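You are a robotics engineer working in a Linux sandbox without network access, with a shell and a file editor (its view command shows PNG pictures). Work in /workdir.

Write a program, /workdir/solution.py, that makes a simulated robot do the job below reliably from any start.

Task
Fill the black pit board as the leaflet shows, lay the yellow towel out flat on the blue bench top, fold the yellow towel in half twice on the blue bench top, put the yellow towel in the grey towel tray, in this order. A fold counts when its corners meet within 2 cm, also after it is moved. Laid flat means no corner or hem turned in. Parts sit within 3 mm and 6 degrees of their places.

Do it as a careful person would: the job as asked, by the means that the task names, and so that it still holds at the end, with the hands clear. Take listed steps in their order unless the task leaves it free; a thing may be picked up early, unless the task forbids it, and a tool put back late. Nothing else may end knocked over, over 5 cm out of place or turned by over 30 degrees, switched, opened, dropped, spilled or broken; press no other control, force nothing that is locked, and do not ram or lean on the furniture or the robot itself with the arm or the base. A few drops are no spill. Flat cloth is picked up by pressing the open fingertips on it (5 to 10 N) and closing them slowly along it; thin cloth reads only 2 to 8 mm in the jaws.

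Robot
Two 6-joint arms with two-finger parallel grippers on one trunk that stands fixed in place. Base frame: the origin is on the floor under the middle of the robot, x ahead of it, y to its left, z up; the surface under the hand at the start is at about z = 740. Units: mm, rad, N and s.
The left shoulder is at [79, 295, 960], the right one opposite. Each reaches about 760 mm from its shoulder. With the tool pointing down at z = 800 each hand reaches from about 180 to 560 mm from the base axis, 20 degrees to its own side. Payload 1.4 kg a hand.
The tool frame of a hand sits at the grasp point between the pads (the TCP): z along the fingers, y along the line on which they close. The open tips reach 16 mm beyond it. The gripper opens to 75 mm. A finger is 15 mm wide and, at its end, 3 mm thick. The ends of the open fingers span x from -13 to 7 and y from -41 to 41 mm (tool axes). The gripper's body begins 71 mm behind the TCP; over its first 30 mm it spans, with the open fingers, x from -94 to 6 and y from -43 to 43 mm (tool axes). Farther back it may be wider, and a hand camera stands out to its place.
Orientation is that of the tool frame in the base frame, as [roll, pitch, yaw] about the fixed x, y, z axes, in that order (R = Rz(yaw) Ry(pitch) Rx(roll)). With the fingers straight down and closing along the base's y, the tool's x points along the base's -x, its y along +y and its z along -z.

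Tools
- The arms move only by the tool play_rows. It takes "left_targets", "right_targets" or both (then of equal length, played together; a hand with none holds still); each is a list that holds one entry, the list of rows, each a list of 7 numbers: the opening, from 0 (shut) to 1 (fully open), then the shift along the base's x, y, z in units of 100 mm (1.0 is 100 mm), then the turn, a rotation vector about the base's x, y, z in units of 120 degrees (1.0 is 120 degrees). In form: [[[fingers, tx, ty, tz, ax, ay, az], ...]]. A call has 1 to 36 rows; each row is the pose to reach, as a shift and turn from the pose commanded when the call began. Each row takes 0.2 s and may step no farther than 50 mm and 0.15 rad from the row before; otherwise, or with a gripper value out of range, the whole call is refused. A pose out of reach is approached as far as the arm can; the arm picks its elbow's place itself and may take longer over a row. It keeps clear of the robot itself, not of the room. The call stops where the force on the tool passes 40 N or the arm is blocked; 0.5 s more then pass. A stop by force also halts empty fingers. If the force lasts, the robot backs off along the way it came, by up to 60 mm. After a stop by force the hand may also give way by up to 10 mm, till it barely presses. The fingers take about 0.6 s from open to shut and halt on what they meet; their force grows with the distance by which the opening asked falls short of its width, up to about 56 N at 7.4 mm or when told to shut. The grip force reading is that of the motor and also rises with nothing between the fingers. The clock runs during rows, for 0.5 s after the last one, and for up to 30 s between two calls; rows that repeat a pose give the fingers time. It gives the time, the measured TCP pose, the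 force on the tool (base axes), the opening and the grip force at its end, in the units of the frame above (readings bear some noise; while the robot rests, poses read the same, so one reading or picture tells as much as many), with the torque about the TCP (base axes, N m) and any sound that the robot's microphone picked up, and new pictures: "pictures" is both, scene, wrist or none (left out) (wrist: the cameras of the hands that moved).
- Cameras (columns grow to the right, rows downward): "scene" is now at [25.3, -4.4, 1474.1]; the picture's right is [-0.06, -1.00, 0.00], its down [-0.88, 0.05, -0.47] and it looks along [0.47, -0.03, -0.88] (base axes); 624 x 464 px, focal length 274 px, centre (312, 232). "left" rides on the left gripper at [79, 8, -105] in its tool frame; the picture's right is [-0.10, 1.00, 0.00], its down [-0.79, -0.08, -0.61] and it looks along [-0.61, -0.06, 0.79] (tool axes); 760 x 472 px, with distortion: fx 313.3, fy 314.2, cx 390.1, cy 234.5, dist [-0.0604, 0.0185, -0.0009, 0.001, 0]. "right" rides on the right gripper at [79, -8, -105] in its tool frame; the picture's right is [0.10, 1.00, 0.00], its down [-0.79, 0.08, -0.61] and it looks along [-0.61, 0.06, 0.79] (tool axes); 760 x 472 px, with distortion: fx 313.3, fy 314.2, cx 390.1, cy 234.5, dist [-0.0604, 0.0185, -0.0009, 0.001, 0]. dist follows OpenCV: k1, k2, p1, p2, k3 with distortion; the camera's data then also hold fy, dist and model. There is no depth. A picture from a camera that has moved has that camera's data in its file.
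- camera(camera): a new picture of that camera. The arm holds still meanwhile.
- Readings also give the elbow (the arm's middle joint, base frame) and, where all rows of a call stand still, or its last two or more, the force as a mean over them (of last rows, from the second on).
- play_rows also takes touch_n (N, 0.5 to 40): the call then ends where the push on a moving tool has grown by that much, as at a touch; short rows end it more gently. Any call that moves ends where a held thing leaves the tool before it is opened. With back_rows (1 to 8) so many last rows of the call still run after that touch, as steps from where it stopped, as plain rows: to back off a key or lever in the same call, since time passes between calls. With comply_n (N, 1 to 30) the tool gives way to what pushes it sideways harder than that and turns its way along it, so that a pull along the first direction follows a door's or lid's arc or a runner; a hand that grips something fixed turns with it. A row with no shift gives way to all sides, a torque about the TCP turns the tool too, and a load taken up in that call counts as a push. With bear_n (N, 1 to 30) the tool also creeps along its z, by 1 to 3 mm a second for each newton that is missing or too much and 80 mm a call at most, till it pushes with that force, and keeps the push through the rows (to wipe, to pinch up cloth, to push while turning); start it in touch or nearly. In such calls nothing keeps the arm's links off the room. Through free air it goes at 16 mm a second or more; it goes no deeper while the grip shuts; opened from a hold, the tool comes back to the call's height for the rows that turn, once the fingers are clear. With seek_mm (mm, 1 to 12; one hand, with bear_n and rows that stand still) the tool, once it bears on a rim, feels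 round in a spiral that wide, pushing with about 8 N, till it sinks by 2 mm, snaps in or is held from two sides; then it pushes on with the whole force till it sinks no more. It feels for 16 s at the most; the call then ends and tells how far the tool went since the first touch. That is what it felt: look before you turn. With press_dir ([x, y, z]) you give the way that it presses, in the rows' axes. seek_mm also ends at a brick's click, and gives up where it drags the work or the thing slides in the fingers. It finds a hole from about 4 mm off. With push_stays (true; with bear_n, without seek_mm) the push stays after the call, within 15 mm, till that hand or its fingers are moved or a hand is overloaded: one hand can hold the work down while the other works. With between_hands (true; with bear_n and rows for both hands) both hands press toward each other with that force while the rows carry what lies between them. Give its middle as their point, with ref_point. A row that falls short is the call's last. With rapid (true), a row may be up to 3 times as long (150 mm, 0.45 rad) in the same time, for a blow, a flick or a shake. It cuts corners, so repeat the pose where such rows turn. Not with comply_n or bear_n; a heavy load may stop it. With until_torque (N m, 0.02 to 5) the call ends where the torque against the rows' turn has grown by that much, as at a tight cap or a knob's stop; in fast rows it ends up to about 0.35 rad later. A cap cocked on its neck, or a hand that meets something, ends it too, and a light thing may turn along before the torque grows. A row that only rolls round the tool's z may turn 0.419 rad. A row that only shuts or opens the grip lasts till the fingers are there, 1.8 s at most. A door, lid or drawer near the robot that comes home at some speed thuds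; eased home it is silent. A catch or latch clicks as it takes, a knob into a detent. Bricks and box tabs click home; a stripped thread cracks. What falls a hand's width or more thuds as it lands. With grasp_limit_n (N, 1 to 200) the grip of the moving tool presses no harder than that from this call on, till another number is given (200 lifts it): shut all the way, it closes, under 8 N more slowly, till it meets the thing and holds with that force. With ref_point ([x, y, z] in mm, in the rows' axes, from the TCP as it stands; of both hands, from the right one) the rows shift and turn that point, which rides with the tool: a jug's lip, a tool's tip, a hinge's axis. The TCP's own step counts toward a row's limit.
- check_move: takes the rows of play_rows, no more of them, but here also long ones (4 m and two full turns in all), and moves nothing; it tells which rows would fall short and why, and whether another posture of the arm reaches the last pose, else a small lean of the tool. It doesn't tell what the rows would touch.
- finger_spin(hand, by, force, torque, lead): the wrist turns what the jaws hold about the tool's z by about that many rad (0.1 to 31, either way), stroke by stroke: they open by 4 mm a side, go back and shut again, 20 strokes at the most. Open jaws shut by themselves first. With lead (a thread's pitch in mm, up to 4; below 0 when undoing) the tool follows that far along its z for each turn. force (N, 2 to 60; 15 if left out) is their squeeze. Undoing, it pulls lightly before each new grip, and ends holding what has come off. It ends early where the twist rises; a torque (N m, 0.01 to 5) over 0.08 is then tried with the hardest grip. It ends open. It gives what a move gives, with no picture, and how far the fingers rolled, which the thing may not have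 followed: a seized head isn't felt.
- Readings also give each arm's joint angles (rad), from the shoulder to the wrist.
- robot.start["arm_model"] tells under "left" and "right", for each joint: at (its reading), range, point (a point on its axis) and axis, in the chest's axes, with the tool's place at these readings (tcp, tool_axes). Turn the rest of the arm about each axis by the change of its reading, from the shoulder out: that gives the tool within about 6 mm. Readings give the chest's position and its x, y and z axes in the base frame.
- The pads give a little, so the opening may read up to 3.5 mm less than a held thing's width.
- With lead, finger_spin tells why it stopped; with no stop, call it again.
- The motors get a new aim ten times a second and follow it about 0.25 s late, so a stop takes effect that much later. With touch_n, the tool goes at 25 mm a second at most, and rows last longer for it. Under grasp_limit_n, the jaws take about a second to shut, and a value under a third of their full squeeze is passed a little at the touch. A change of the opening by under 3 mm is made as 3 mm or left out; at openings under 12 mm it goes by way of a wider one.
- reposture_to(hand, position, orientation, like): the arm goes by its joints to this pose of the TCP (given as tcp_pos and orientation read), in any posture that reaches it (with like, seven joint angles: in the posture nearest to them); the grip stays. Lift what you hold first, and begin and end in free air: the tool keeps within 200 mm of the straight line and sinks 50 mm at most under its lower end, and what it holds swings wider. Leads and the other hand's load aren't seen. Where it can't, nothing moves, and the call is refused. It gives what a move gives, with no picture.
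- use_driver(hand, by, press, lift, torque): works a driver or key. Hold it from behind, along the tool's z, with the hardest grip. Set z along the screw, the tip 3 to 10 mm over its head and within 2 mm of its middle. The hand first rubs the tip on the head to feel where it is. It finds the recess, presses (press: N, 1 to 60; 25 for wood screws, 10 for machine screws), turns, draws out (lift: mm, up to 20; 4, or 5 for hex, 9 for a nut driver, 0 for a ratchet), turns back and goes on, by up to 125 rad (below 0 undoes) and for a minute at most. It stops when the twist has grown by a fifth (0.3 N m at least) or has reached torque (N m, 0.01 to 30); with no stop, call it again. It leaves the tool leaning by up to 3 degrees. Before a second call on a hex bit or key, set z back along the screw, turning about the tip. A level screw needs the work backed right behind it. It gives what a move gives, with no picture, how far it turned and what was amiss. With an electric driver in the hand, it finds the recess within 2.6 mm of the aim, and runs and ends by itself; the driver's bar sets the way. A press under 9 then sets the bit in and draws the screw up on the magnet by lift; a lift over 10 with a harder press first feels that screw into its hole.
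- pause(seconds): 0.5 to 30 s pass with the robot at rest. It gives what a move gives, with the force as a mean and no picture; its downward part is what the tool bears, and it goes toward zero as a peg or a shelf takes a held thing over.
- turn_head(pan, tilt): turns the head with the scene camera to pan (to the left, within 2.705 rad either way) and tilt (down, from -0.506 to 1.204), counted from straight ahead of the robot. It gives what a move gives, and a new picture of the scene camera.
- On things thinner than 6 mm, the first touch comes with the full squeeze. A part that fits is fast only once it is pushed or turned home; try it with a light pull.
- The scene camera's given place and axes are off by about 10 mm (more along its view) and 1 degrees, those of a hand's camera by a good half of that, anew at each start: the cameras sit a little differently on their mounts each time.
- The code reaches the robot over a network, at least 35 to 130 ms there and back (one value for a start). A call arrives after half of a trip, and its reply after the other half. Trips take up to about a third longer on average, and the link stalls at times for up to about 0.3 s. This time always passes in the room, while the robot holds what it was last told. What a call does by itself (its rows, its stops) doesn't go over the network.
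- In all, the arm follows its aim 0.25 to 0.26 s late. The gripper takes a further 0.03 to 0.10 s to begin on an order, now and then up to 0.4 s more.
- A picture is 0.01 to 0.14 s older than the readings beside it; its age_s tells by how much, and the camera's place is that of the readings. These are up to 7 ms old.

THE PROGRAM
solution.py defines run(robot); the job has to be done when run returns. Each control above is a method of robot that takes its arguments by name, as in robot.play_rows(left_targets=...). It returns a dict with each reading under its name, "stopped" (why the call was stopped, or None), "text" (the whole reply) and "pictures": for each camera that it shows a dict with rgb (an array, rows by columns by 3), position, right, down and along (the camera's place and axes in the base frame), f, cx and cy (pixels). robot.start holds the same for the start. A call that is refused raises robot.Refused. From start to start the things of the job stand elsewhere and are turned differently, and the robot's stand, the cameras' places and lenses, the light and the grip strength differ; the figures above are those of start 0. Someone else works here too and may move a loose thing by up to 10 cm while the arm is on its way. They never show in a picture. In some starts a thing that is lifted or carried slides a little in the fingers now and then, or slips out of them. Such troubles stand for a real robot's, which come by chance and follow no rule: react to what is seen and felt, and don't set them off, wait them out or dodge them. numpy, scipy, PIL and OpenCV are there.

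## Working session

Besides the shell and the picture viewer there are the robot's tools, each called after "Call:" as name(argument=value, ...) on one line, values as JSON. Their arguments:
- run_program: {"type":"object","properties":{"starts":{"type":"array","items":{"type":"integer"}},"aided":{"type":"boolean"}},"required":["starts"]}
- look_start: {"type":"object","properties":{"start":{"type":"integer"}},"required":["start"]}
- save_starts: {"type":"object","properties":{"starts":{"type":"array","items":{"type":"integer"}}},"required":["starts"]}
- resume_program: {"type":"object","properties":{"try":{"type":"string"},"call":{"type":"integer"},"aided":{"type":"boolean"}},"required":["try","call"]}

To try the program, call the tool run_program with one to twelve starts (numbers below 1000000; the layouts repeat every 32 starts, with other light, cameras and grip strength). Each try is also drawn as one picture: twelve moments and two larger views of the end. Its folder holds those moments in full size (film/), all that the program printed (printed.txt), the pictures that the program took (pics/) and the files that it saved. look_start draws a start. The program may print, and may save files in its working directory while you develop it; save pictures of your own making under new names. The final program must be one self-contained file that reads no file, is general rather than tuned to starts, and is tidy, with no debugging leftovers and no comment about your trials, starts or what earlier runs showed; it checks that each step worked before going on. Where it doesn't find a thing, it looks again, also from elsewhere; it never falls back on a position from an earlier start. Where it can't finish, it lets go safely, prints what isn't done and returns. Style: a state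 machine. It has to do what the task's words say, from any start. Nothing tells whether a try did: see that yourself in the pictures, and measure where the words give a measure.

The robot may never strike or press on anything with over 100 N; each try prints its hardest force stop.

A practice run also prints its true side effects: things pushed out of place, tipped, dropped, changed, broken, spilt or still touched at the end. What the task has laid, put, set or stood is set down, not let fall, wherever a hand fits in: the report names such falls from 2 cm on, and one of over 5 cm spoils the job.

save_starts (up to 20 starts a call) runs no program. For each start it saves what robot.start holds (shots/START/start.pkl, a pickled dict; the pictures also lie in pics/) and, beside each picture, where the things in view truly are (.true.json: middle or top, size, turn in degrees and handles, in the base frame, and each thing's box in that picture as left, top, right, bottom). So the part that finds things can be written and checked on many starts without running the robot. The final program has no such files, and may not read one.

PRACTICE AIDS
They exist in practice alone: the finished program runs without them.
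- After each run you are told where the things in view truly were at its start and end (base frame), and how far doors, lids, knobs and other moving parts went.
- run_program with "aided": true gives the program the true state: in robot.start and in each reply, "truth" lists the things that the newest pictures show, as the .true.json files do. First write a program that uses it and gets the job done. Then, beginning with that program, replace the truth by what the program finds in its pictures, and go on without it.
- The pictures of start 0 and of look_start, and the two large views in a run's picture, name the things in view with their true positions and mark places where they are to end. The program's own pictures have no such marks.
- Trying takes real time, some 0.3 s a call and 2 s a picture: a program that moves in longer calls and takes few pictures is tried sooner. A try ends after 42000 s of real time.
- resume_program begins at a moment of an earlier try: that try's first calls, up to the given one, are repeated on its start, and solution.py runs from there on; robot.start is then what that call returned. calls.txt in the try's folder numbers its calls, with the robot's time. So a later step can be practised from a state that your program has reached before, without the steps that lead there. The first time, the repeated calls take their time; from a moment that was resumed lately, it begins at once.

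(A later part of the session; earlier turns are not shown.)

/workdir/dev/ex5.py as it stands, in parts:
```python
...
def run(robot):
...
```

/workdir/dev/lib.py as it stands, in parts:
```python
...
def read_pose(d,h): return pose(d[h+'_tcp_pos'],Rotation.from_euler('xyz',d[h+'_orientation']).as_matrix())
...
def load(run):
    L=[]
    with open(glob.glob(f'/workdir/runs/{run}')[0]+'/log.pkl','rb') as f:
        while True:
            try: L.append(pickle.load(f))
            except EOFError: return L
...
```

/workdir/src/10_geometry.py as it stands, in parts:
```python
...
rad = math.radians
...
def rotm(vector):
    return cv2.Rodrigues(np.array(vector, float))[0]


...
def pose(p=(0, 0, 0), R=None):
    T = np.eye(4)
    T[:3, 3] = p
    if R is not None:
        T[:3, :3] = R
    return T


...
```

```bash
cd /workdir; cat >> dev/lib.py <<'E'
def track(run,h,lo,hi):
    """integrated command vs reading"""
    L=load(run);s=int(run.split('start')[1])%32;C=None
    for n,(c,k,r,st) in enumerate(L,1):
        rd=read_pose(r,h)
        if C is None: C=read_pose(pickle.load(open(f'/workdir/shots/{s}/start.pkl','rb')),h)
        rows=k.get(h+'_targets',[[]])[0];step=np.zeros(3)
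        if rows: w=np.array(rows[-1]);step=w[1:4]*100;C=pose(C[:3,3]+step,rotm(w[4:]*rad(120))@C[:3,:3])
        if r.get('stopped'): C=rd
        if lo<=n<=hi: print(n,c[:4],len(rows),'t%.1f'%r['time'],'step',step.round(1),'read',rd[:3,3].round(1),'lag',(rd[:3,3]-C[:3,3]).round(1),'F',r[h+'_ft_force'],'w',r[h+'_gripper_width'],'STOP' if r.get('stopped') else '')
E
python -c "
exec(open('dev/lib.py').read())
track('009_start2','left',55,87);track('009_start1','left',38,49)
print(load('009_start2')[85][2]['text'])"
```

```text
Traceback (most recent call last):
  File "<string>", line 3, in <module>
    track('009_start2','left',55,87);track('009_start1','left',38,49)
    ~~~~~^^^^^^^^^^^^^^^^^^^^^^^^^^^
  File "<string>", line 47, in track
  File "<string>", line 6, in read_pose
KeyError: 'left_tcp_pos'
```

```bash
cd /workdir; ls; wc -l src/* dev/*; ls runs
```

```text
dev
pics
runs
shots
solution.py
src
start0
tmp
  105 src/10_geometry.py
   43 src/20_kinematics.py
  254 src/30_vision.py
  154 src/40_models.py
  209 src/45_finding.py
  210 src/50_arms.py
  185 src/60_moving.py
  212 src/70_parts.py
    9 dev/build.sh
   23 dev/ex1.py
   26 dev/ex2.py
   23 dev/ex3.py
    6 dev/ex4.py
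   40 dev/ex5.py
   15 dev/hook.py
   78 dev/kin0.py
   52 dev/lib.py
   12 dev/mont.py
 1656 total
002_start1
004_start1
005_start17
005_start2
005_start26
006_start0
007_start0
007_start1
007_start10
007_start13
007_start17
007_start20
007_start26
007_start29
007_start30
007_start6
007_start7
007_start9
008_start1
008_start2
008_start30
009_start1
009_start2
```

```bash
cd /workdir; cat src/10_geometry* src/20_kinematics* src/30_vision*
```

```text
import copy
import itertools
import math

import cv2
import numpy as np
from scipy.optimize import least_squares
from scipy.sparse.csgraph import shortest_path
from scipy.spatial import ConvexHull
from scipy.spatial.distance import cdist
from scipy.spatial.transform import Rotation

BENCH = 740.0
BENCH_HALF = np.array([350.0, 650.0])
SIDE = {"left": 1, "right": -1}
OTHER = {"left": "right", "right": "left"}
UP = np.array([0.0, 0.0, 1.0])
rad = math.radians
norm = np.linalg.norm
inv = np.linalg.inv


class Trouble(Exception):
    """A step has not worked; the state machine decides what follows."""


# ---------------------------------------------------------------- geometry


def rx(a):
    c, s = math.cos(a), math.sin(a)
    return np.array([[1, 0, 0], [0, c, -s], [0, s, c]])


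def ry(a):
    c, s = math.cos(a), math.sin(a)
    return np.array([[c, 0, s], [0, 1, 0], [-s, 0, c]])


def rz(a):
    c, s = math.cos(a), math.sin(a)
    return np.array([[c, -s, 0], [s, c, 0], [0, 0, 1]])


def rotm(vector):
    return cv2.Rodrigues(np.array(vector, float))[0]


def rotvec(R):
    return Rotation.from_matrix(R).as_rotvec()


def pose(p=(0, 0, 0), R=None):
    T = np.eye(4)
    T[:3, 3] = p
    if R is not None:
        T[:3, :3] = R
    return T


def apply(T, points):
    return np.asarray(points, float) @ T[:3, :3].T + T[:3, 3]


def shifted(T, by):
    return pose(T[:3, 3] + by, T[:3, :3])


def nudged(T, d):
    """T after a small shift d[:3] and turn d[3:], both in its own axes."""
    return T @ pose(d[:3], rotm(d[3:]))


def offset(A, B):
    """The d for which nudged(A, d) is B."""
    E = inv(A) @ B
    return np.r_[E[:3, 3], rotvec(E[:3, :3])]


def unit(v):
    v = np.asarray(v, float)
    return v / np.maximum(norm(v, axis=-1, keepdims=True), 1e-9)


def wrap(angle, period=2 * math.pi):
    return (angle + period / 2) % period - period / 2


def bearing(v):
    return math.atan2(v[1], v[0])


def level(angle):
    return np.array([math.cos(angle), math.sin(angle), 0.0])


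def at_height(p, z):
    return np.array([p[0], p[1], z], float)


def tool(p, heading, lean=0.0):
    """Tool pose with a level closing line; the fingers lean along heading, away from the camera."""
    return pose(p, rz(heading) @ ry(math.pi - lean))


# ---------------------------------------------------------------- arm kinematics

UPPER_ARM, FOREARM, BEND = 264.0, math.hypot(60, 245), math.atan2(60, 245)
LINKS = np.array([[20, 0, 0], [0, 0, 264], [-60, 0, 245], [0, 0, 74.1], [0, 0, 0], [44, 0, 166.3]], float)
LOWEST = np.array([-1.9, -1.536, 0.3, -1.536, -1.536, -2.059])
HIGHEST = np.array([1.9, 2.059, 3.054, 1.536, 1.536, 2.059])


def shoulder(hand):
    return np.array([60.0, 300.0 * SIDE[hand], 960.0])


def frames(hand, angles):
    """The frame at the end of each link; the last is the tool's."""
    T, result = pose(shoulder(hand)), []
    for turn, angle, link in zip((rz, ry, ry, ry, rx, rz), angles, LINKS):
        T = T @ pose(R=turn(angle)) @ pose(link)
        result.append(T)
    return result


def angles_for(hand, T):
    """Joint angles for a tool pose with the elbow up; the elbow is negative where it is too far."""
    wrist = apply(T, -LINKS[5]) - shoulder(hand)
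    swing = bearing(wrist)
    M = rz(-swing) @ T[:3, :3]
    pitch = wrap(math.atan2(M[0, 2], M[2, 2]) - math.pi) + math.pi
    out = math.hypot(*wrist[:2]) - 20 - LINKS[3, 2] * math.sin(pitch)
    up = wrist[2] - LINKS[3, 2] * math.cos(pitch)
    cosine = (out**2 + up**2 - UPPER_ARM**2 - FOREARM**2) / (2 * UPPER_ARM * FOREARM)
    fold = math.acos(max(cosine, -1)) if cosine <= 1 else 0.0
    lift = math.atan2(out, up) - math.atan2(FOREARM * math.sin(fold), UPPER_ARM + FOREARM * math.cos(fold))
    elbow = fold + BEND if cosine <= 1 else 1 - cosine
    yaw = math.asin(min(1, max(-1, -M[1, 2])))
    return np.array([swing, lift, elbow, pitch - lift - fold - BEND, yaw, math.atan2(M[1, 0], M[1, 1])])


def weight_torques(angles):
    """The torque of the arm's own weight on the shoulder, the elbow and the wrist (N m)."""
    upper, fore, hand = np.cumsum(angles[1:4])
    wrist = (1.0 + 0.49 * math.cos(angles[4])) * math.sin(hand)
    elbow = wrist + 5.2 * math.sin(fore - BEND)
    return np.array([elbow + 8.5 * math.sin(upper), elbow, wrist])
# ---------------------------------------------------------------- pictures and outline fitting


def tone(rgb):
    """Brightness and two colour ratios on a log scale, so that contrasts outlast the light."""
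    log = np.log(np.asarray(rgb, np.float32) + 10)
    return np.stack([0.6 * log.mean(-1), log[..., 0] - log[..., 1], log[..., 2] - log[..., 1]], -1)


class Solid:
    """A convex piece of a thing. With no colour it only hides what lies behind it."""

    def __init__(self, points, colour=None, traced=True):
        points = np.array(points, float)
        hull = ConvexHull(points)
        self.points = points[hull.vertices]
        self.planes = np.unique(hull.equations.round(5), axis=0)
        self.low, self.high = self.points.min(0), self.points.max(0)
        self.centre = (self.low + self.high) / 2
        self.radius = norm(self.points - self.centre, axis=1).max()
        self.tone = np.full(3, np.nan) if colour is None else tone(colour)
        self.traced = traced and colour is not None

    def depth(self, origin, rays):
        """How far each unit ray runs till it meets the piece."""
        depth = np.full(len(rays), np.inf)
        middle = self.centre - origin
        near = np.flatnonzero(middle @ middle - (rays @ middle) ** 2 < self.radius**2)
        if len(near):
            slope = rays[near] @ self.planes[:, :3].T
            reach = -(self.planes[:, :3] @ origin + self.planes[:, 3]) / np.where(slope == 0, 1e-12, slope)
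            enter = np.where(slope < 0, reach, -np.inf).max(1)
            leave = np.where(slope >= 0, reach, np.inf).min(1)
            depth[near] = np.where((enter < leave) & (leave > 0), enter, np.inf)
        return depth


def rings(profile, sides, at=(0, 0), turn=0.0):
    a = turn + np.arange(sides) * 2 * math.pi / sides
    return np.vstack([np.c_[at[0] + r * np.cos(a), at[1] + r * np.sin(a), np.full(sides, z)] for r, z in profile])


def turned(profile, colour, at=(0, 0), sides=36, traced=True):
    """An upright round piece from (radius, height) pairs."""
    return Solid(rings(profile, sides, at), colour, traced)


def block(xs, ys, zs, colour=None, traced=True):
    return Solid(list(itertools.product(xs, ys, zs)), colour, traced)


def moved(solid, T):
    result = copy.copy(solid)
    result.points, result.centre = apply(T, solid.points), apply(T, solid.centre)
    result.low, result.high = result.points.min(0), result.points.max(0)
    result.planes = solid.planes @ inv(T)
    return result


def first_hit(things, origin, rays):
    """Distance to, identity of and tone of what each ray meets among (solids, pose) pairs."""
    depth = np.full(len(rays), np.inf)
    which = np.zeros(len(rays), np.int64)
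    tones = np.full((len(rays), 3), np.nan)
    for solids, T in things:
        start, along = (origin - T[:3, 3]) @ T[:3, :3], rays @ T[:3, :3]
        for solid in solids:
            d = solid.depth(start, along)
            nearer = d < depth
            depth[nearer], which[nearer], tones[nearer] = d[nearer], id(solid), solid.tone
    return depth, which, tones


class View:
    """A picture, the pose of its camera, and the known things that it shows."""

    def __init__(self, picture, T, things=()):
        self.rgb = picture["rgb"].astype(np.float32)
        self.tones = tone(cv2.GaussianBlur(self.rgb, (0, 0), 0.7))
        self.size = np.array(self.rgb.shape[1::-1])
        self.focal = np.array([picture["f"], picture.get("fy", picture["f"])])
        self.centre = np.array([picture["cx"], picture["cy"]]) - 0.5
        self.dist = np.array(picture.get("dist", np.zeros(5)), float)
        self.T = T
        self.things = list(things)

    @property
    def eye(self):
        return self.T[:3, 3]

    def among(self, things):
        """The same view with more known things in it."""
        view = copy.copy(self)
        view.things = self.things + list(things)
        return view

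    def pixels(self, local):
        """Pixels of points given in the camera's axes."""
        xy = local[..., :2] / np.maximum(local[..., 2:], 1e-3)
        x, y = xy[..., 0], xy[..., 1]
        r2 = np.minimum(x * x + y * y, 3.0)
        k1, k2, p1, p2, k3 = self.dist
        bend = 1 + r2 * (k1 + r2 * (k2 + r2 * k3))
        u = x * bend + 2 * p1 * x * y + p2 * (r2 + 2 * x * x)
        v = y * bend + 2 * p2 * x * y + p1 * (r2 + 2 * y * y)
        return np.stack([u, v], -1) * self.focal + self.centre

    def project(self, points):
        return self.pixels((np.asarray(points, float) - self.eye) @ self.T[:3, :3])

    def rays(self, uv):
        flat = ((np.asarray(uv, float) - self.centre) / self.focal).reshape(-1, 1, 2)
        xy = cv2.undistortPoints(flat, np.eye(3), self.dist).reshape(-1, 2)
        return (unit(np.c_[xy, np.ones(len(xy))]) @ self.T[:3, :3].T).reshape(np.shape(uv)[:-1] + (3,))

    def on_plane(self, uv, z):
        rays = self.rays(uv)
        return self.eye + rays * (z - self.eye[2]) / np.minimum(rays[..., 2:], -1e-3)

    def shows(self, uv, rim=3):
        return ((uv > rim) & (uv < self.size - 1 - rim)).all(-1)

    def sample(self, image, uv):
        return cv2.remap(image, uv.astype(np.float32), None, cv2.INTER_LINEAR, borderMode=cv2.BORDER_REPLICATE)


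class Outline:
    """Points on the visible rims of a thing, with their normals and the contrast expected there."""

    def __init__(self, view, solids, T, spacing=3.5, behind=None, clear=2.0):
        to_camera = inv(view.T) @ T
        points, outward, owner = [np.zeros((0, 3))], [np.zeros((0, 2))], [np.zeros(0, np.int64)]
        for solid in solids:
            local = apply(to_camera, solid.points)
            if not solid.traced or local[:, 2].min() < 8:
                continue
            flat = local[:, :2] / local[:, 2:] * view.focal[0]
            ring = cv2.convexHull(flat.astype(np.float32), returnPoints=False).ravel()
            ring = np.r_[ring, ring[0]]
            steps = np.diff(flat[ring], axis=0)
            run = np.r_[0, np.cumsum(norm(steps, axis=1))]
            s = np.arange(spacing / 2, run[-1], max(spacing, run[-1] / 300))
            k = np.searchsorted(run, s, "right") - 1
            share = ((s - run[k]) / (run[k + 1] - run[k]))[:, None]
            points.append(solid.points[ring[k]] * (1 - share) + solid.points[ring[k + 1]] * share)
            outward.append(unit(steps[k])[:, ::-1] * [1, -1])
            owner.append(np.full(len(s), id(solid)))
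        points, outward, owner = np.vstack(points), np.vstack(outward), np.concatenate(owner)
        local = apply(to_camera, points)
        shown = view.shows(view.pixels(local), 5)
        points, outward, owner, local = points[shown], outward[shown], owner[shown], local[shown]
        aside = np.c_[outward, np.zeros(len(local))] * local[:, 2:] / view.focal[0]
        rays = unit(np.vstack([local - aside, local + aside, local + clear * aside])) @ view.T[:3, :3].T
        depth, which, tones = first_hit(view.things + [(solids, T)], view.eye, rays)
        if behind is not None:
            tones[np.isinf(depth)] = tone(behind)
        inner, outer, beyond = tones.reshape(3, -1, 3)
        good = (which[: len(owner)] == owner) & (norm(inner - outer, axis=1) > 0.1) & ~np.isnan(beyond[:, 0])
        good &= depth.reshape(3, -1)[1] > norm(local, axis=1) - 6
        self.points, self.owner, self.contrast = points[good], owner[good], (inner - outer)[good]
        self.uv = view.pixels(local[good])
        along = view.pixels((local + aside[:, [1, 0, 2]] * [1, -1, 0])[good]) - self.uv
        self.normal = unit(along)[:, ::-1] * [-1, 1]

    def search(self, view, reach):
        """For each point, how far along its normal the expected contrast lies, and how clear it is."""
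        if not len(self.uv):
            return np.zeros(0), np.zeros(0)
        s = np.arange(-reach - 3, reach + 3.01, 0.5)
        line = self.uv[:, None] + s[:, None] * self.normal[:, None]
        size = norm(self.contrast, axis=1)
        profile = np.einsum("nsc,nc->ns", view.sample(view.tones, line), self.contrast / size[:, None])
        drop = (profile[:, :-6] - profile[:, 6:]) / np.minimum(size, 0.7)[:, None]
        peak = (drop[:, 3:-3] >= drop[:, 2:-4]) & (drop[:, 3:-3] > drop[:, 4:-2])
        strength = np.tanh(2.5 * drop[:, 3:-3]) * peak
        best = (strength * np.exp(-0.5 * (s[6:-6] / reach) ** 2)).argmax(1)
        found, clarity = s[6:-6][best], strength[np.arange(len(best)), best]
        fine = np.arange(-3, 3.01, 0.5)
        for _ in range(2):
            rgb = view.sample(view.rgb, self.uv[:, None] + (found[:, None] + fine)[..., None] * self.normal[:, None])
            slope = np.einsum("nsc,nc->ns", -np.diff(rgb, axis=1), unit(rgb[:, 2] - rgb[:, -3]))
            weight = np.maximum(slope, 0) ** 2 * np.exp(-0.5 * ((fine[1:] - 0.25) / 2) ** 2) + 1e-9
            found = found + weight @ (fine[1:] - 0.25) / weight.sum(1)
        return found, np.where(clarity > 0.3, clarity, 0)


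def slopes(view, blur):
    """Half-size maps of the tones' slopes along columns and rows, with their size evened out."""
    small = cv2.GaussianBlur(cv2.pyrDown(view.tones), (0, 0), 0.7)
    both = np.dstack([cv2.Sobel(small, -1, 1, 0), cv2.Sobel(small, -1, 0, 1)]) / 8
    both /= norm(both, axis=2, keepdims=True) + 0.04
    return cv2.GaussianBlur(both, (0, 0), blur)


def slide(view, solids, guesses, reach, behind=None, blur=1.0):
    """Slide the outline of each guessed pose over the picture; (score, pose) pairs, the best first."""
    r = int(reach / 2) + 1
    padded = np.pad(slopes(view, blur), ((r, r), (r, r), (0, 0)))
    grid = np.mgrid[-r : r + 1, -r : r + 1]
    fade = 1 - 0.15 * (grid**2).sum(0) / r**2
    results = []
    for T in guesses:
        outline = Outline(view, solids, T, 3.0, behind)
        if len(outline.uv) < 12:
            continue
        score = np.zeros((2 * r + 1, 2 * r + 1), np.float32)
        wanted = -(outline.normal[:, :, None] * unit(outline.contrast)[:, None]).reshape(-1, 6).astype(np.float32)
        picks = np.unique(np.linspace(0, len(wanted) - 1, 220).astype(int))
        for (u, v), w in zip((outline.uv[picks] / 2).round().astype(int), wanted[picks]):
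            score += padded[v : v + 2 * r + 1, u : u + 2 * r + 1] @ w
        v, u = np.unravel_index((score * fade).argmax(), score.shape)
        middle = apply(T, outline.points.mean(0))
        before, after = unit(middle - view.eye), view.rays(view.project(middle) + 2.0 * np.array([u - r, v - r]))
        swing = pose(view.eye) @ pose(R=rotm(np.cross(before, after))) @ pose(-view.eye)
        results.append((score[v, u] * fade[v, u] / (len(picks) + 10), swing @ T))
    return sorted(results, key=lambda result: -result[0])


class Fit:
    """The pose of a thing that best explains its outlines in some views.

    The prior is a pose and the spread, in its own axes, of three shifts (mm) and turns (degrees).
    """

    def __init__(self, views, solids, T, spread, prior=None, reaches=(8, 5, 3, 2, 2), behind=None):
        prior = T if prior is None else prior
        stiffness = np.diag(1 / (np.array(spread) * [1, 1, 1, rad(1), rad(1), rad(1)]) ** 2)
        self.T, self.share, self.count, self.cov, self.edges = T, 0.0, 0, inv(stiffness), []
        for reach in reaches:
            self.edges = []
            for view in views:
                outline = Outline(view, solids, self.T, behind=behind)
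                found, clarity = outline.search(view, reach)
                self.edges.append((view, outline, outline.uv + found[:, None] * outline.normal, clarity))
            clarity = np.concatenate([edge[3] for edge in self.edges])
            if (clarity > 0).sum() < 8:
                self.share = 0.0
                return
            for _ in range(3):
                miss = self.misses(self.T)
                steps = np.diag([0.01, 0.01, 0.01, 1e-4, 1e-4, 1e-4])
                J = np.array([(self.misses(nudged(self.T, d)) - miss) / d.sum() for d in steps]).T
                weight = clarity / (1 + (miss / (0.3 * reach)) ** 2) ** 2
                information = (J.T * weight) @ J + stiffness
                pull = J.T @ (weight * miss) - stiffness @ offset(self.T, prior)
                self.T = nudged(self.T, -np.linalg.solve(information, pull))
            agree = (abs(self.misses(self.T)) < 1.2) & (clarity > 0)
            self.share, self.count, self.cov = agree.mean(), int(agree.sum()), inv(information)

    def misses(self, T):
        parts = [((v.project(apply(T, o.points)) - uv) * o.normal).sum(1) for v, o, uv, _ in self.edges]
        return np.concatenate(parts)
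```

```bash
cd /workdir; cat src/40_models* src/45_finding*
```

```text
# ---------------------------------------------------------------- the things and their shapes

BENCH_BLUE, BLACK, IVORY = (100, 120, 146), (42, 42, 42), (195, 190, 178)
RED, BLUE = (160, 35, 32), (38, 68, 135)
ORANGE, GREEN, GREY, YELLOW = (200, 90, 20), (35, 105, 45), (165, 165, 165), (190, 155, 45)
STEEL, WHITE, PAPER, TRAY_GREY = (160, 155, 150), (225, 218, 210), (180, 176, 170), (118, 116, 112)
MIRRORED, ANY_BACKDROP = (85, 95, 110), (130, 130, 140)

CAMERA_MOUNT = {
    "left": pose([79.2, 7.7, -104.3], rotm([-0.4964, -0.5474, 1.6017])),
    "right": pose([79.2, -7.7, -103.8], rotm([-0.5335, -0.4838, 1.4152])),
}


def finger_pieces(colour):
    knee = [[7.3, 6.7, -12.2], [7.3, 1.0, -12.2], [-21.0, 0.2, -2.4], [-17.0, 4.2, -2.4]]
    tip = [[6.5, 2.5, 15.8], [5.4, 0.1, 16.4], [-5.2, 0.0, 15.8], [-5.2, 1.5, 15.8]]
    root = [[8.3, 20.6, -48.0], [-43.0, 1.8, -27.2], [8.3, 22, -55], [8.3, 2, -55], [-56, 3, -55], [-56, 20, -55]]
    return {s: [Solid(np.array(knee + end) * [1, s, 1], colour) for end in (tip, root)] for s in (1, -1)}


FINGER_MASKS = finger_pieces(None)
FINGERS = finger_pieces(BLACK)
PALM = [block((-94, 10), (-75, 75), (-90, -46))]


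def gripper(T, width, fingers=FINGER_MASKS):
    """The gripper at tool pose T as (solids, pose) pairs."""
    return [(PALM, T)] + [(fingers[s], T @ pose([0, s * width / 2, 0])) for s in (1, -1)]


PLATE, PEG_TOP, WIDE_PEG_TOP, TUBE_TOP = 12.0, 36.5, 28.5, 44.0


def board_solids():
    rims = ((0.75, 0), (0, 2), (0, 10), (1.5, PLATE))
    plate = [[i * (118 - b), j * (74 - b), z] for b, z in rims for i in (-1, 1) for j in (-1, 1)]
    solids = [Solid(plate, BLACK), turned([(17.8, PLATE), (17.8, 26), (15.3, WIDE_PEG_TOP)], IVORY, (0, -38))]
    for x, colour in ((-84, RED), (84, BLUE)):
        for y in (-40, 40):
            solids.append(turned([(27, PLATE), (27, PLATE + 0.2)], colour, (x, y)))
            solids.append(turned([(12, PLATE), (12, 34), (9.5, PEG_TOP)], IVORY, (x, y)))
    tubes = ((-38, ORANGE), (0, GREEN), (38, GREY))
    return solids + [turned([(12, PLATE), (12, TUBE_TOP)], colour, (x, 42)) for x, colour in tubes]


def nut_solids(colour):
    """A flange and a hexagon whose flats face the nut's x."""
    corners = rings([(20.9, 5), (20.9, 17.3)], 6, turn=rad(30))
    return [turned([(23, 0), (23, 5)], colour), Solid(np.vstack([corners, rings([(17.5, 20)], 36)]), colour)]


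def socket_solids():
    return [
        turned([(25, 0), (25, 27)], MIRRORED, traced=False),
        turned([(24.9, 27), (24.9, 27.3)], STEEL),
        turned([(16, 27.3), (16, 42)], STEEL),
        block((-6.3, 6.3), (-6.3, 6.3), (42, 42.2), (20, 20, 20)),
    ]


def marker_solids():
    barrel = turned([(6.4, 0), (7.4, 1.5), (7.4, 88.3)], ORANGE, sides=24)
    return [barrel, turned([(7.9, 88.3), (7.9, 124), (6.4, 126)], WHITE, sides=24)]


def valve_tool_solids():
    handle = turned([(5.2, 0), (6.7, 2), (6.7, 59), (4.7, 62)], GREEN, sides=24)
    return [handle, turned([(1.8, 62), (1.8, 90)], STEEL, sides=12)]


def tester_solids():
    head = turned([(6.5, 107.7), (8.6, 114), (8.6, 121), (5, 126.5), (2, 128)], BLACK, sides=24)
    return [turned([(5.9, 0), (5.9, 107.7)], STEEL, sides=24), head]


def tray_solids():
    def slab(bottom, top):
        return np.vstack([rings([(9, bottom), (9, top)], 16, (i * 104, j * 99)) for i in (-1, 1) for j in (-1, 1)])

    return [Solid(slab(0, 24.5), MIRRORED, traced=False), Solid(slab(24.5, 25), TRAY_GREY)]


def leaflet_solids():
    """A sheet that leans back over its foot; its x points away from the reader."""
    sheet = [[x + d, y, z] for x, z in ((-96.5, 0), (43.5, 265)) for y in (-210, 210) for d in (0, 3)]
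    return [Solid(sheet, PAPER), block((-93, 96.5), (-210, 210), (0, 2), PAPER)]


BENCH_TOP = [block((-350, 350), (-650, 650), (-0.5, 0), BENCH_BLUE)]
WALLS = [block((350, 450), (-2000, 2000), (-700, 1500)), block((-1500, 450), (650, 750), (-700, 1500))]
PLATFORM = [block((-300, 168), (-480, 480), (0, 868))]
HEAD_POLE = [block((-90, 60), (-60, 60), (860, 1520))]


class Thing:
    """A rigid thing, and its pose once it has been seen.

    At rest it has the pose `lying` on the bench, turned any way; it looks the same after a turn by `period`.
    """

    def __init__(self, name, solids, period=360, lying=pose()):
        self.name, self.solids, self.period, self.lying = name, solids, rad(period), lying
        self.T = None
        points = apply(lying, np.vstack([solid.points for solid in solids]))
        self.radius, self.height = norm(points[:, :2], axis=1).max(), points[:, 2].max()

    def at(self, p, turn):
        return pose(at_height(p, BENCH), rz(turn)) @ self.lying

    def spot(self, T=None):
        """Where it rests and how it is turned."""
        foot = (self.T if T is None else T) @ inv(self.lying)
        return at_height(foot[:3, 3], BENCH), bearing(foot[:3, 0])

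    def middle(self, T=None):
        return apply((self.T if T is None else T) @ inv(self.lying), [0, 0, self.height / 2])


class Ring(Thing):
    """A nut or the socket: it goes over a peg and is held from above, clear of its flange."""

    def __init__(self, name, solids, period, width, flange, pegs, peg_top):
        super().__init__(name, solids, period)
        self.width, self.flange, self.depth = width, flange, peg_top - PLATE
        self.seats, self.seat = [np.array([x, y, PLATE]) for x, y in pegs], None
        centres = rings([(self.radius - 10, 10), (width / 2 - 8, self.height - 10)], 8)
        self.balls = np.c_[centres, np.full(16, 10)]


class Pen(Thing):
    """A tool that stands in a tube; its z runs from its lower to its upper end, past two places to hold it."""

    def __init__(self, name, solids, width, grips, tube):
        self.length = max(solid.high[2] for solid in solids)
        super().__init__(name, solids, 360, pose([-self.length / 2, 0, width / 2], ry(rad(90))))
        self.width, self.grips, self.depth = width, grips, TUBE_TOP - PLATE
        self.seats, self.seat = [np.array([tube, 42, PLATE])], None
        self.balls = np.array([[0, 0, z, width / 2] for z in np.linspace(width / 2, self.length - 6, 12)])


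def kit():
    """The loose parts in the order of the leaflet."""
    nuts = [
        Ring(f"{name} wheel nut", nut_solids(colour), 60, 36, 5, [(x, -40), (x, 40)], PEG_TOP)
        for name, colour, x in (("red", RED, -84), ("blue", BLUE, 84))
        for _ in range(2)
    ]
    return nuts + [
        Ring("socket", socket_solids(), 90, 32, 27.3, [(0, -38)], WIDE_PEG_TOP),
        Pen("valve tool", valve_tool_solids(), 13, (14, 51), 0),
        Pen("paint marker", marker_solids(), 15, (28, 72), -38),
        Pen("pressure tester", tester_solids(), 12, (28, 68), 38),
    ]
# ---------------------------------------------------------------- finding things on the bench

TONE_WEIGHTS = np.array([0.7, 1.0, 1.0], np.float32)


def unhidden(view, things):
    """The mask of the pixels in which none of the things stands before the bench."""
    v, u = np.mgrid[1 : view.size[1] : 3, 1 : view.size[0] : 3]
    rays = view.rays(np.dstack([u, v])).reshape(-1, 3)
    free = (np.isinf(first_hit(things, view.eye, rays)[0]) & (rays[:, 2] < -0.2)).reshape(u.shape)
    free = cv2.erode(free.astype(np.float32), np.ones((3, 3)))
    return cv2.resize(free, tuple(view.size), interpolation=cv2.INTER_LINEAR)


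def bench_tone(view, free):
    """The tone of the bench top in this picture."""
    grid = np.mgrid[300:820:8, -460:420:8, 0:1].reshape(3, -1).T + [0, 0, BENCH]
    uv = view.project(grid)
    uv = uv[view.shows(uv) & ((grid - view.eye) @ view.T[:3, 2] > 30)].round().astype(int)
    tones = view.tones[uv[:, 1], uv[:, 0]][free[uv[:, 1], uv[:, 0]] > 0.5]
    blueness = tones[:, 2] - tones[:, 1]
    if len(tones) < 50:
        return tone(BENCH_BLUE)
    return np.median(tones[abs(blueness - np.percentile(blueness, 85)) < 0.06], axis=0)


class Plan:
    """What a picture shows of a level rectangle, seen from straight above: x runs down the rows, y along them."""

    def __init__(self, view, low, high, z, cell):
        self.low, self.z, self.cell = np.array(low[:2], float), z, cell
        x, y = np.mgrid[low[0] : high[0] : cell, low[1] : high[1] : cell]
        self.points = np.dstack([x, y, np.full(x.shape, z)])
        self.uv = view.project(self.points)
        self.seen = view.shows(self.uv, 1) & ((self.points - view.eye) @ view.T[:3, 2] > 30)
        self.view = view

    def of(self, image):
        return self.view.sample(image, self.uv)

    def point(self, row, column):
        return np.r_[self.low + self.cell * np.array([row, column]), self.z]


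def stencil(thing, turn, cell):
    """How a thing differs from the bench when seen from above, and the cells that count."""
    n = int(thing.radius / cell) + 4
    x, y = np.mgrid[-n : n + 1, -n : n + 1] * cell
    eye = np.array([0, 0, BENCH + 5000])
    rays = unit(np.dstack([x, y, np.full(x.shape, BENCH)]).reshape(-1, 3) - eye)
    tones = first_hit([(thing.solids, thing.at([0, 0], turn))], eye, rays)[2].reshape(x.shape + (3,))
    window = cv2.dilate((~np.isnan(tones[..., 0])).astype(np.float32), np.ones((5, 5)))
    difference = np.nan_to_num(tones - tone(BENCH_BLUE)).astype(np.float32) * TONE_WEIGHTS
    return cv2.GaussianBlur(difference, (0, 0), 0.8), window


def likely_spots(view, thing, free, low, high, count=4):
    """Resting poses at which the colours match a thing's; (score, pose) pairs, the best first."""
    cell = 6.0 if thing.radius > 100 else 3.0
    rim = thing.radius + 5 * cell
    plan = Plan(view, np.array(low[:2]) - rim, np.array(high[:2]) + rim, BENCH + thing.height / 2, cell)
    towel = cv2.dilate(cv2.erode(yellow(view).astype(np.float32), np.ones((5, 5))), np.ones((11, 11)))
    valid = (plan.of(free * (towel < 0.5)) > 0.5) * plan.seen.astype(np.float32)
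    found = (plan.of(view.tones) - bench_tone(view, free)).astype(np.float32) * TONE_WEIGHTS * valid[..., None]
    power = (found**2).sum(2)
    turns = [0.0] if thing.radius < 30 else np.arange(0, thing.period - 0.01, rad(10))
    scores = []
    for turn in turns:
        wanted, window = stencil(thing, turn, cell)
        own = (wanted**2).sum(2)
        common = cv2.matchTemplate(found, wanted, cv2.TM_CCORR)
        total = cv2.matchTemplate(np.dstack([power, valid]), np.dstack([window, own]), cv2.TM_CCORR)
        scores.append(2 * common / (total + 0.3 * own.sum()))
    best, which = np.max(scores, axis=0), np.argmax(scores, axis=0)
    half, spots = len(window) // 2, []
    for _ in range(count):
        row, column = np.unravel_index(best.argmax(), best.shape)
        if best[row, column] > 0.25:
            spots.append((best[row, column], thing.at(plan.point(row + half, column + half), turns[which[row, column]])))
        cv2.circle(best, (int(column), int(row)), int(min(thing.radius * 1.5, 50) / cell), 0, -1)
    return spots


def resting_fit(view, thing, T, give=1.0):
    """Fit a thing that rests on the bench near T; give scales how far the picture's pose may be off."""
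    spread = np.array([15, 15, 2 * give, 0.7 * give, 0.7 * give, 15])
    if isinstance(thing, Pen):
        spread = np.array([2 * give, 15, 15, 15, 1.5, 0.5])
    place, turn = thing.spot(T)
    turns = np.radians([-4, 0, 4, 176, 180, 184] if isinstance(thing, Pen) else [-4, 0, 4])
    if isinstance(thing, Ring):
        turns = np.arange(0, thing.period - 0.01, rad(15))
    reach = min(60, (32 if isinstance(thing, Pen) else 14) * view.focal[0] / norm(place - view.eye))
    guesses = slide(view, thing.solids, [thing.at(place, turn + t) for t in turns], reach, BENCH_BLUE)
    fits = []
    for _, guess in guesses[:3] or [(0, T)]:
        middle = view.on_plane(view.project(thing.middle(guess)), BENCH + thing.height / 2)
        start = thing.at(middle, thing.spot(guess)[1])
        fits.append(Fit([view], thing.solids, start, spread, reaches=(6, 4, 3, 2), behind=BENCH_BLUE))
    return max(fits, key=lambda fit: fit.share)


def yellow(view):
    """How much each pixel looks like the towel, from 0 to 1."""
    red, blue = view.tones[..., 1], view.tones[..., 2]
    return np.clip((-blue - 0.35) / 0.4, 0, 1) * (red > -0.15) * (red < 0.2 - 0.3 * blue)


def towel_outline(view, free, z=BENCH + 4):
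    """The rim of the largest yellow patch, as points at height z."""
    mask = cv2.morphologyEx((yellow(view) * free > 0.5).astype(np.uint8), cv2.MORPH_OPEN, np.ones((3, 3)))
    rims = cv2.findContours(mask, cv2.RETR_EXTERNAL, cv2.CHAIN_APPROX_NONE)[0]
    rims = [view.on_plane(rim[:, 0], z) for rim in rims if len(rim) > 20]
    rim = max(rims, key=area, default=None)
    return rim if rim is not None and area(rim) > 4000 else None


def area(polygon):
    return cv2.contourArea(polygon[:, :2].astype(np.float32))


class Scene:
    """What is known of the bench and the things on it."""

    def __init__(self):
        self.bench, self.leaflet = Thing("bench", BENCH_TOP), Thing("leaflet", leaflet_solids())
        self.board, self.tray = Thing("pit board", board_solids()), Thing("tray", tray_solids(), 180)
        self.heap, self.parts = None, kit()

    def things(self, *but):
        """All that has been seen, as (solids, pose) pairs."""
        for part in self.parts:
            if part.seat is not None:
                part.T = self.board.T @ part.seat
        known = [self.board, self.tray, self.leaflet, self.heap, *self.parts]
        return [(PLATFORM, pose())] + [(t.solids, t.T) for t in known if t and t.T is not None and t not in but]

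    def obstacles(self, *but):
        return self.things(*but) + [(HEAD_POLE, pose())] + ([] if self.bench.T is None else [(WALLS, self.bench.T)])

    def bounds(self):
        return self.bench.T[:2, 3] - BENCH_HALF, self.bench.T[:2, 3] + BENCH_HALF

    def open_bench(self, view, *but):
        """The mask of the pixels that should show bare bench."""
        free = unhidden(view, view.things + self.things(*but))
        v, u = np.mgrid[1 : view.size[1] : 3, 1 : view.size[0] : 3]
        on_top = (abs(view.on_plane(np.dstack([u, v]), BENCH) - self.bench.T[:3, 3])[..., :2] < BENCH_HALF).all(2)
        return free * cv2.resize(cv2.erode(on_top.astype(np.float32), np.ones((3, 3))), tuple(view.size))

    def find_bench(self, view):
        """Find the bench top; gives the view's pose, set right by that level rectangle."""
        view = view.among(self.things())
        plan = Plan(view, (100, -1100), (1150, 1100), BENCH, 5.0)
        tones = plan.of(view.tones) - bench_tone(view, unhidden(view, view.things))
        blue = (norm(tones[..., 1:], axis=2) < 0.1) & plan.seen
        rows, columns = np.flatnonzero(blue.sum(1) > 40), np.flatnonzero(blue.sum(0) > 25)
        if not len(rows) or not len(columns):
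            raise Trouble("the bench top is not to be seen")
        guess = pose(plan.point(rows[-1], (columns[0] + columns[-1]) / 2) - [BENCH_HALF[0], 0, 0])
        guess = slide(view, BENCH_TOP, [guess], 24, GREY)[0][1]
        fit = Fit([view], BENCH_TOP, guess, [30, 30, 20, 1.5, 1.5, 1.5], pose(guess[:3, 3]), (12, 8, 5, 3, 2), (120,) * 3)
        if fit.share < 0.4:
            raise Trouble("the bench's edges are unclear")
        self.bench.T = pose(at_height(fit.T[:3, 3], BENCH))
        return self.bench.T @ inv(fit.T) @ view.T

    def find(self, view, thing, near=None, within=130, least=0.6):
        """Look for a resting thing in a view, all over the bench or near a point; gives its outline's fit."""
        low, high = self.bounds() if near is None else (near[:2] - within, near[:2] + within)
        spots = likely_spots(view, thing, self.open_bench(view, thing), low, high, 3)
        if near is not None:
            spots.sort(key=lambda spot: norm(thing.spot(spot[1])[0] - near) / 400 - spot[0])
        for _, T in spots:
            fit = resting_fit(view.among(self.things(thing)), thing, T)
            if fit.share > least and fit.count > 20:
                return fit
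        return None

    def find_leaflet(self, view):
        view, solids = view.among(self.things(self.leaflet)), self.leaflet.solids
        behind = self.board.spot()[0] + [250, 0, 0]
        guesses = [pose(behind + [0, y, 0], rz(rad(turn))) for y in (-160, 0, 160) for turn in (-8, 0, 8)]
        fit = resting_fit(view, self.leaflet, slide(view, solids, guesses, 50, BENCH_BLUE)[0][1])
        if fit.share < 0.4:
            raise Trouble("the leaflet is not to be seen")
        self.leaflet.T = fit.T

    def find_heap(self, view):
        """Note where the crumpled towel is in the way."""
        rim = towel_outline(view, self.open_bench(view, self.heap, self.tray), BENCH + 15)
        self.heap = None
        if rim is not None:
            middle = at_height(rim.mean(0), BENCH)
            foot = (rim - middle) * [1, 1, 0]
            self.heap = Thing("towel", [Solid(np.vstack([0.9 * foot, 0.5 * foot + [0, 0, 65]]))])
            self.heap.T = pose(middle)

    def glimpse(self, view, parts):
        """Note the likeliest place of each part; a closer look has to confirm it."""
        for part in parts:
            part.T = None
        free, taken = self.open_bench(view), []
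        spots = [(*spot, part) for part in parts for spot in likely_spots(view, part, free, *self.bounds())]
        for score, T, part in sorted(spots, key=lambda spot: -spot[0]):
            balls = placed(T, part.balls)
            if score > 0.35 and part.T is None and all(gap_between(balls, other) > -8 for other in taken):
                part.T = T
                taken.append(balls)
```

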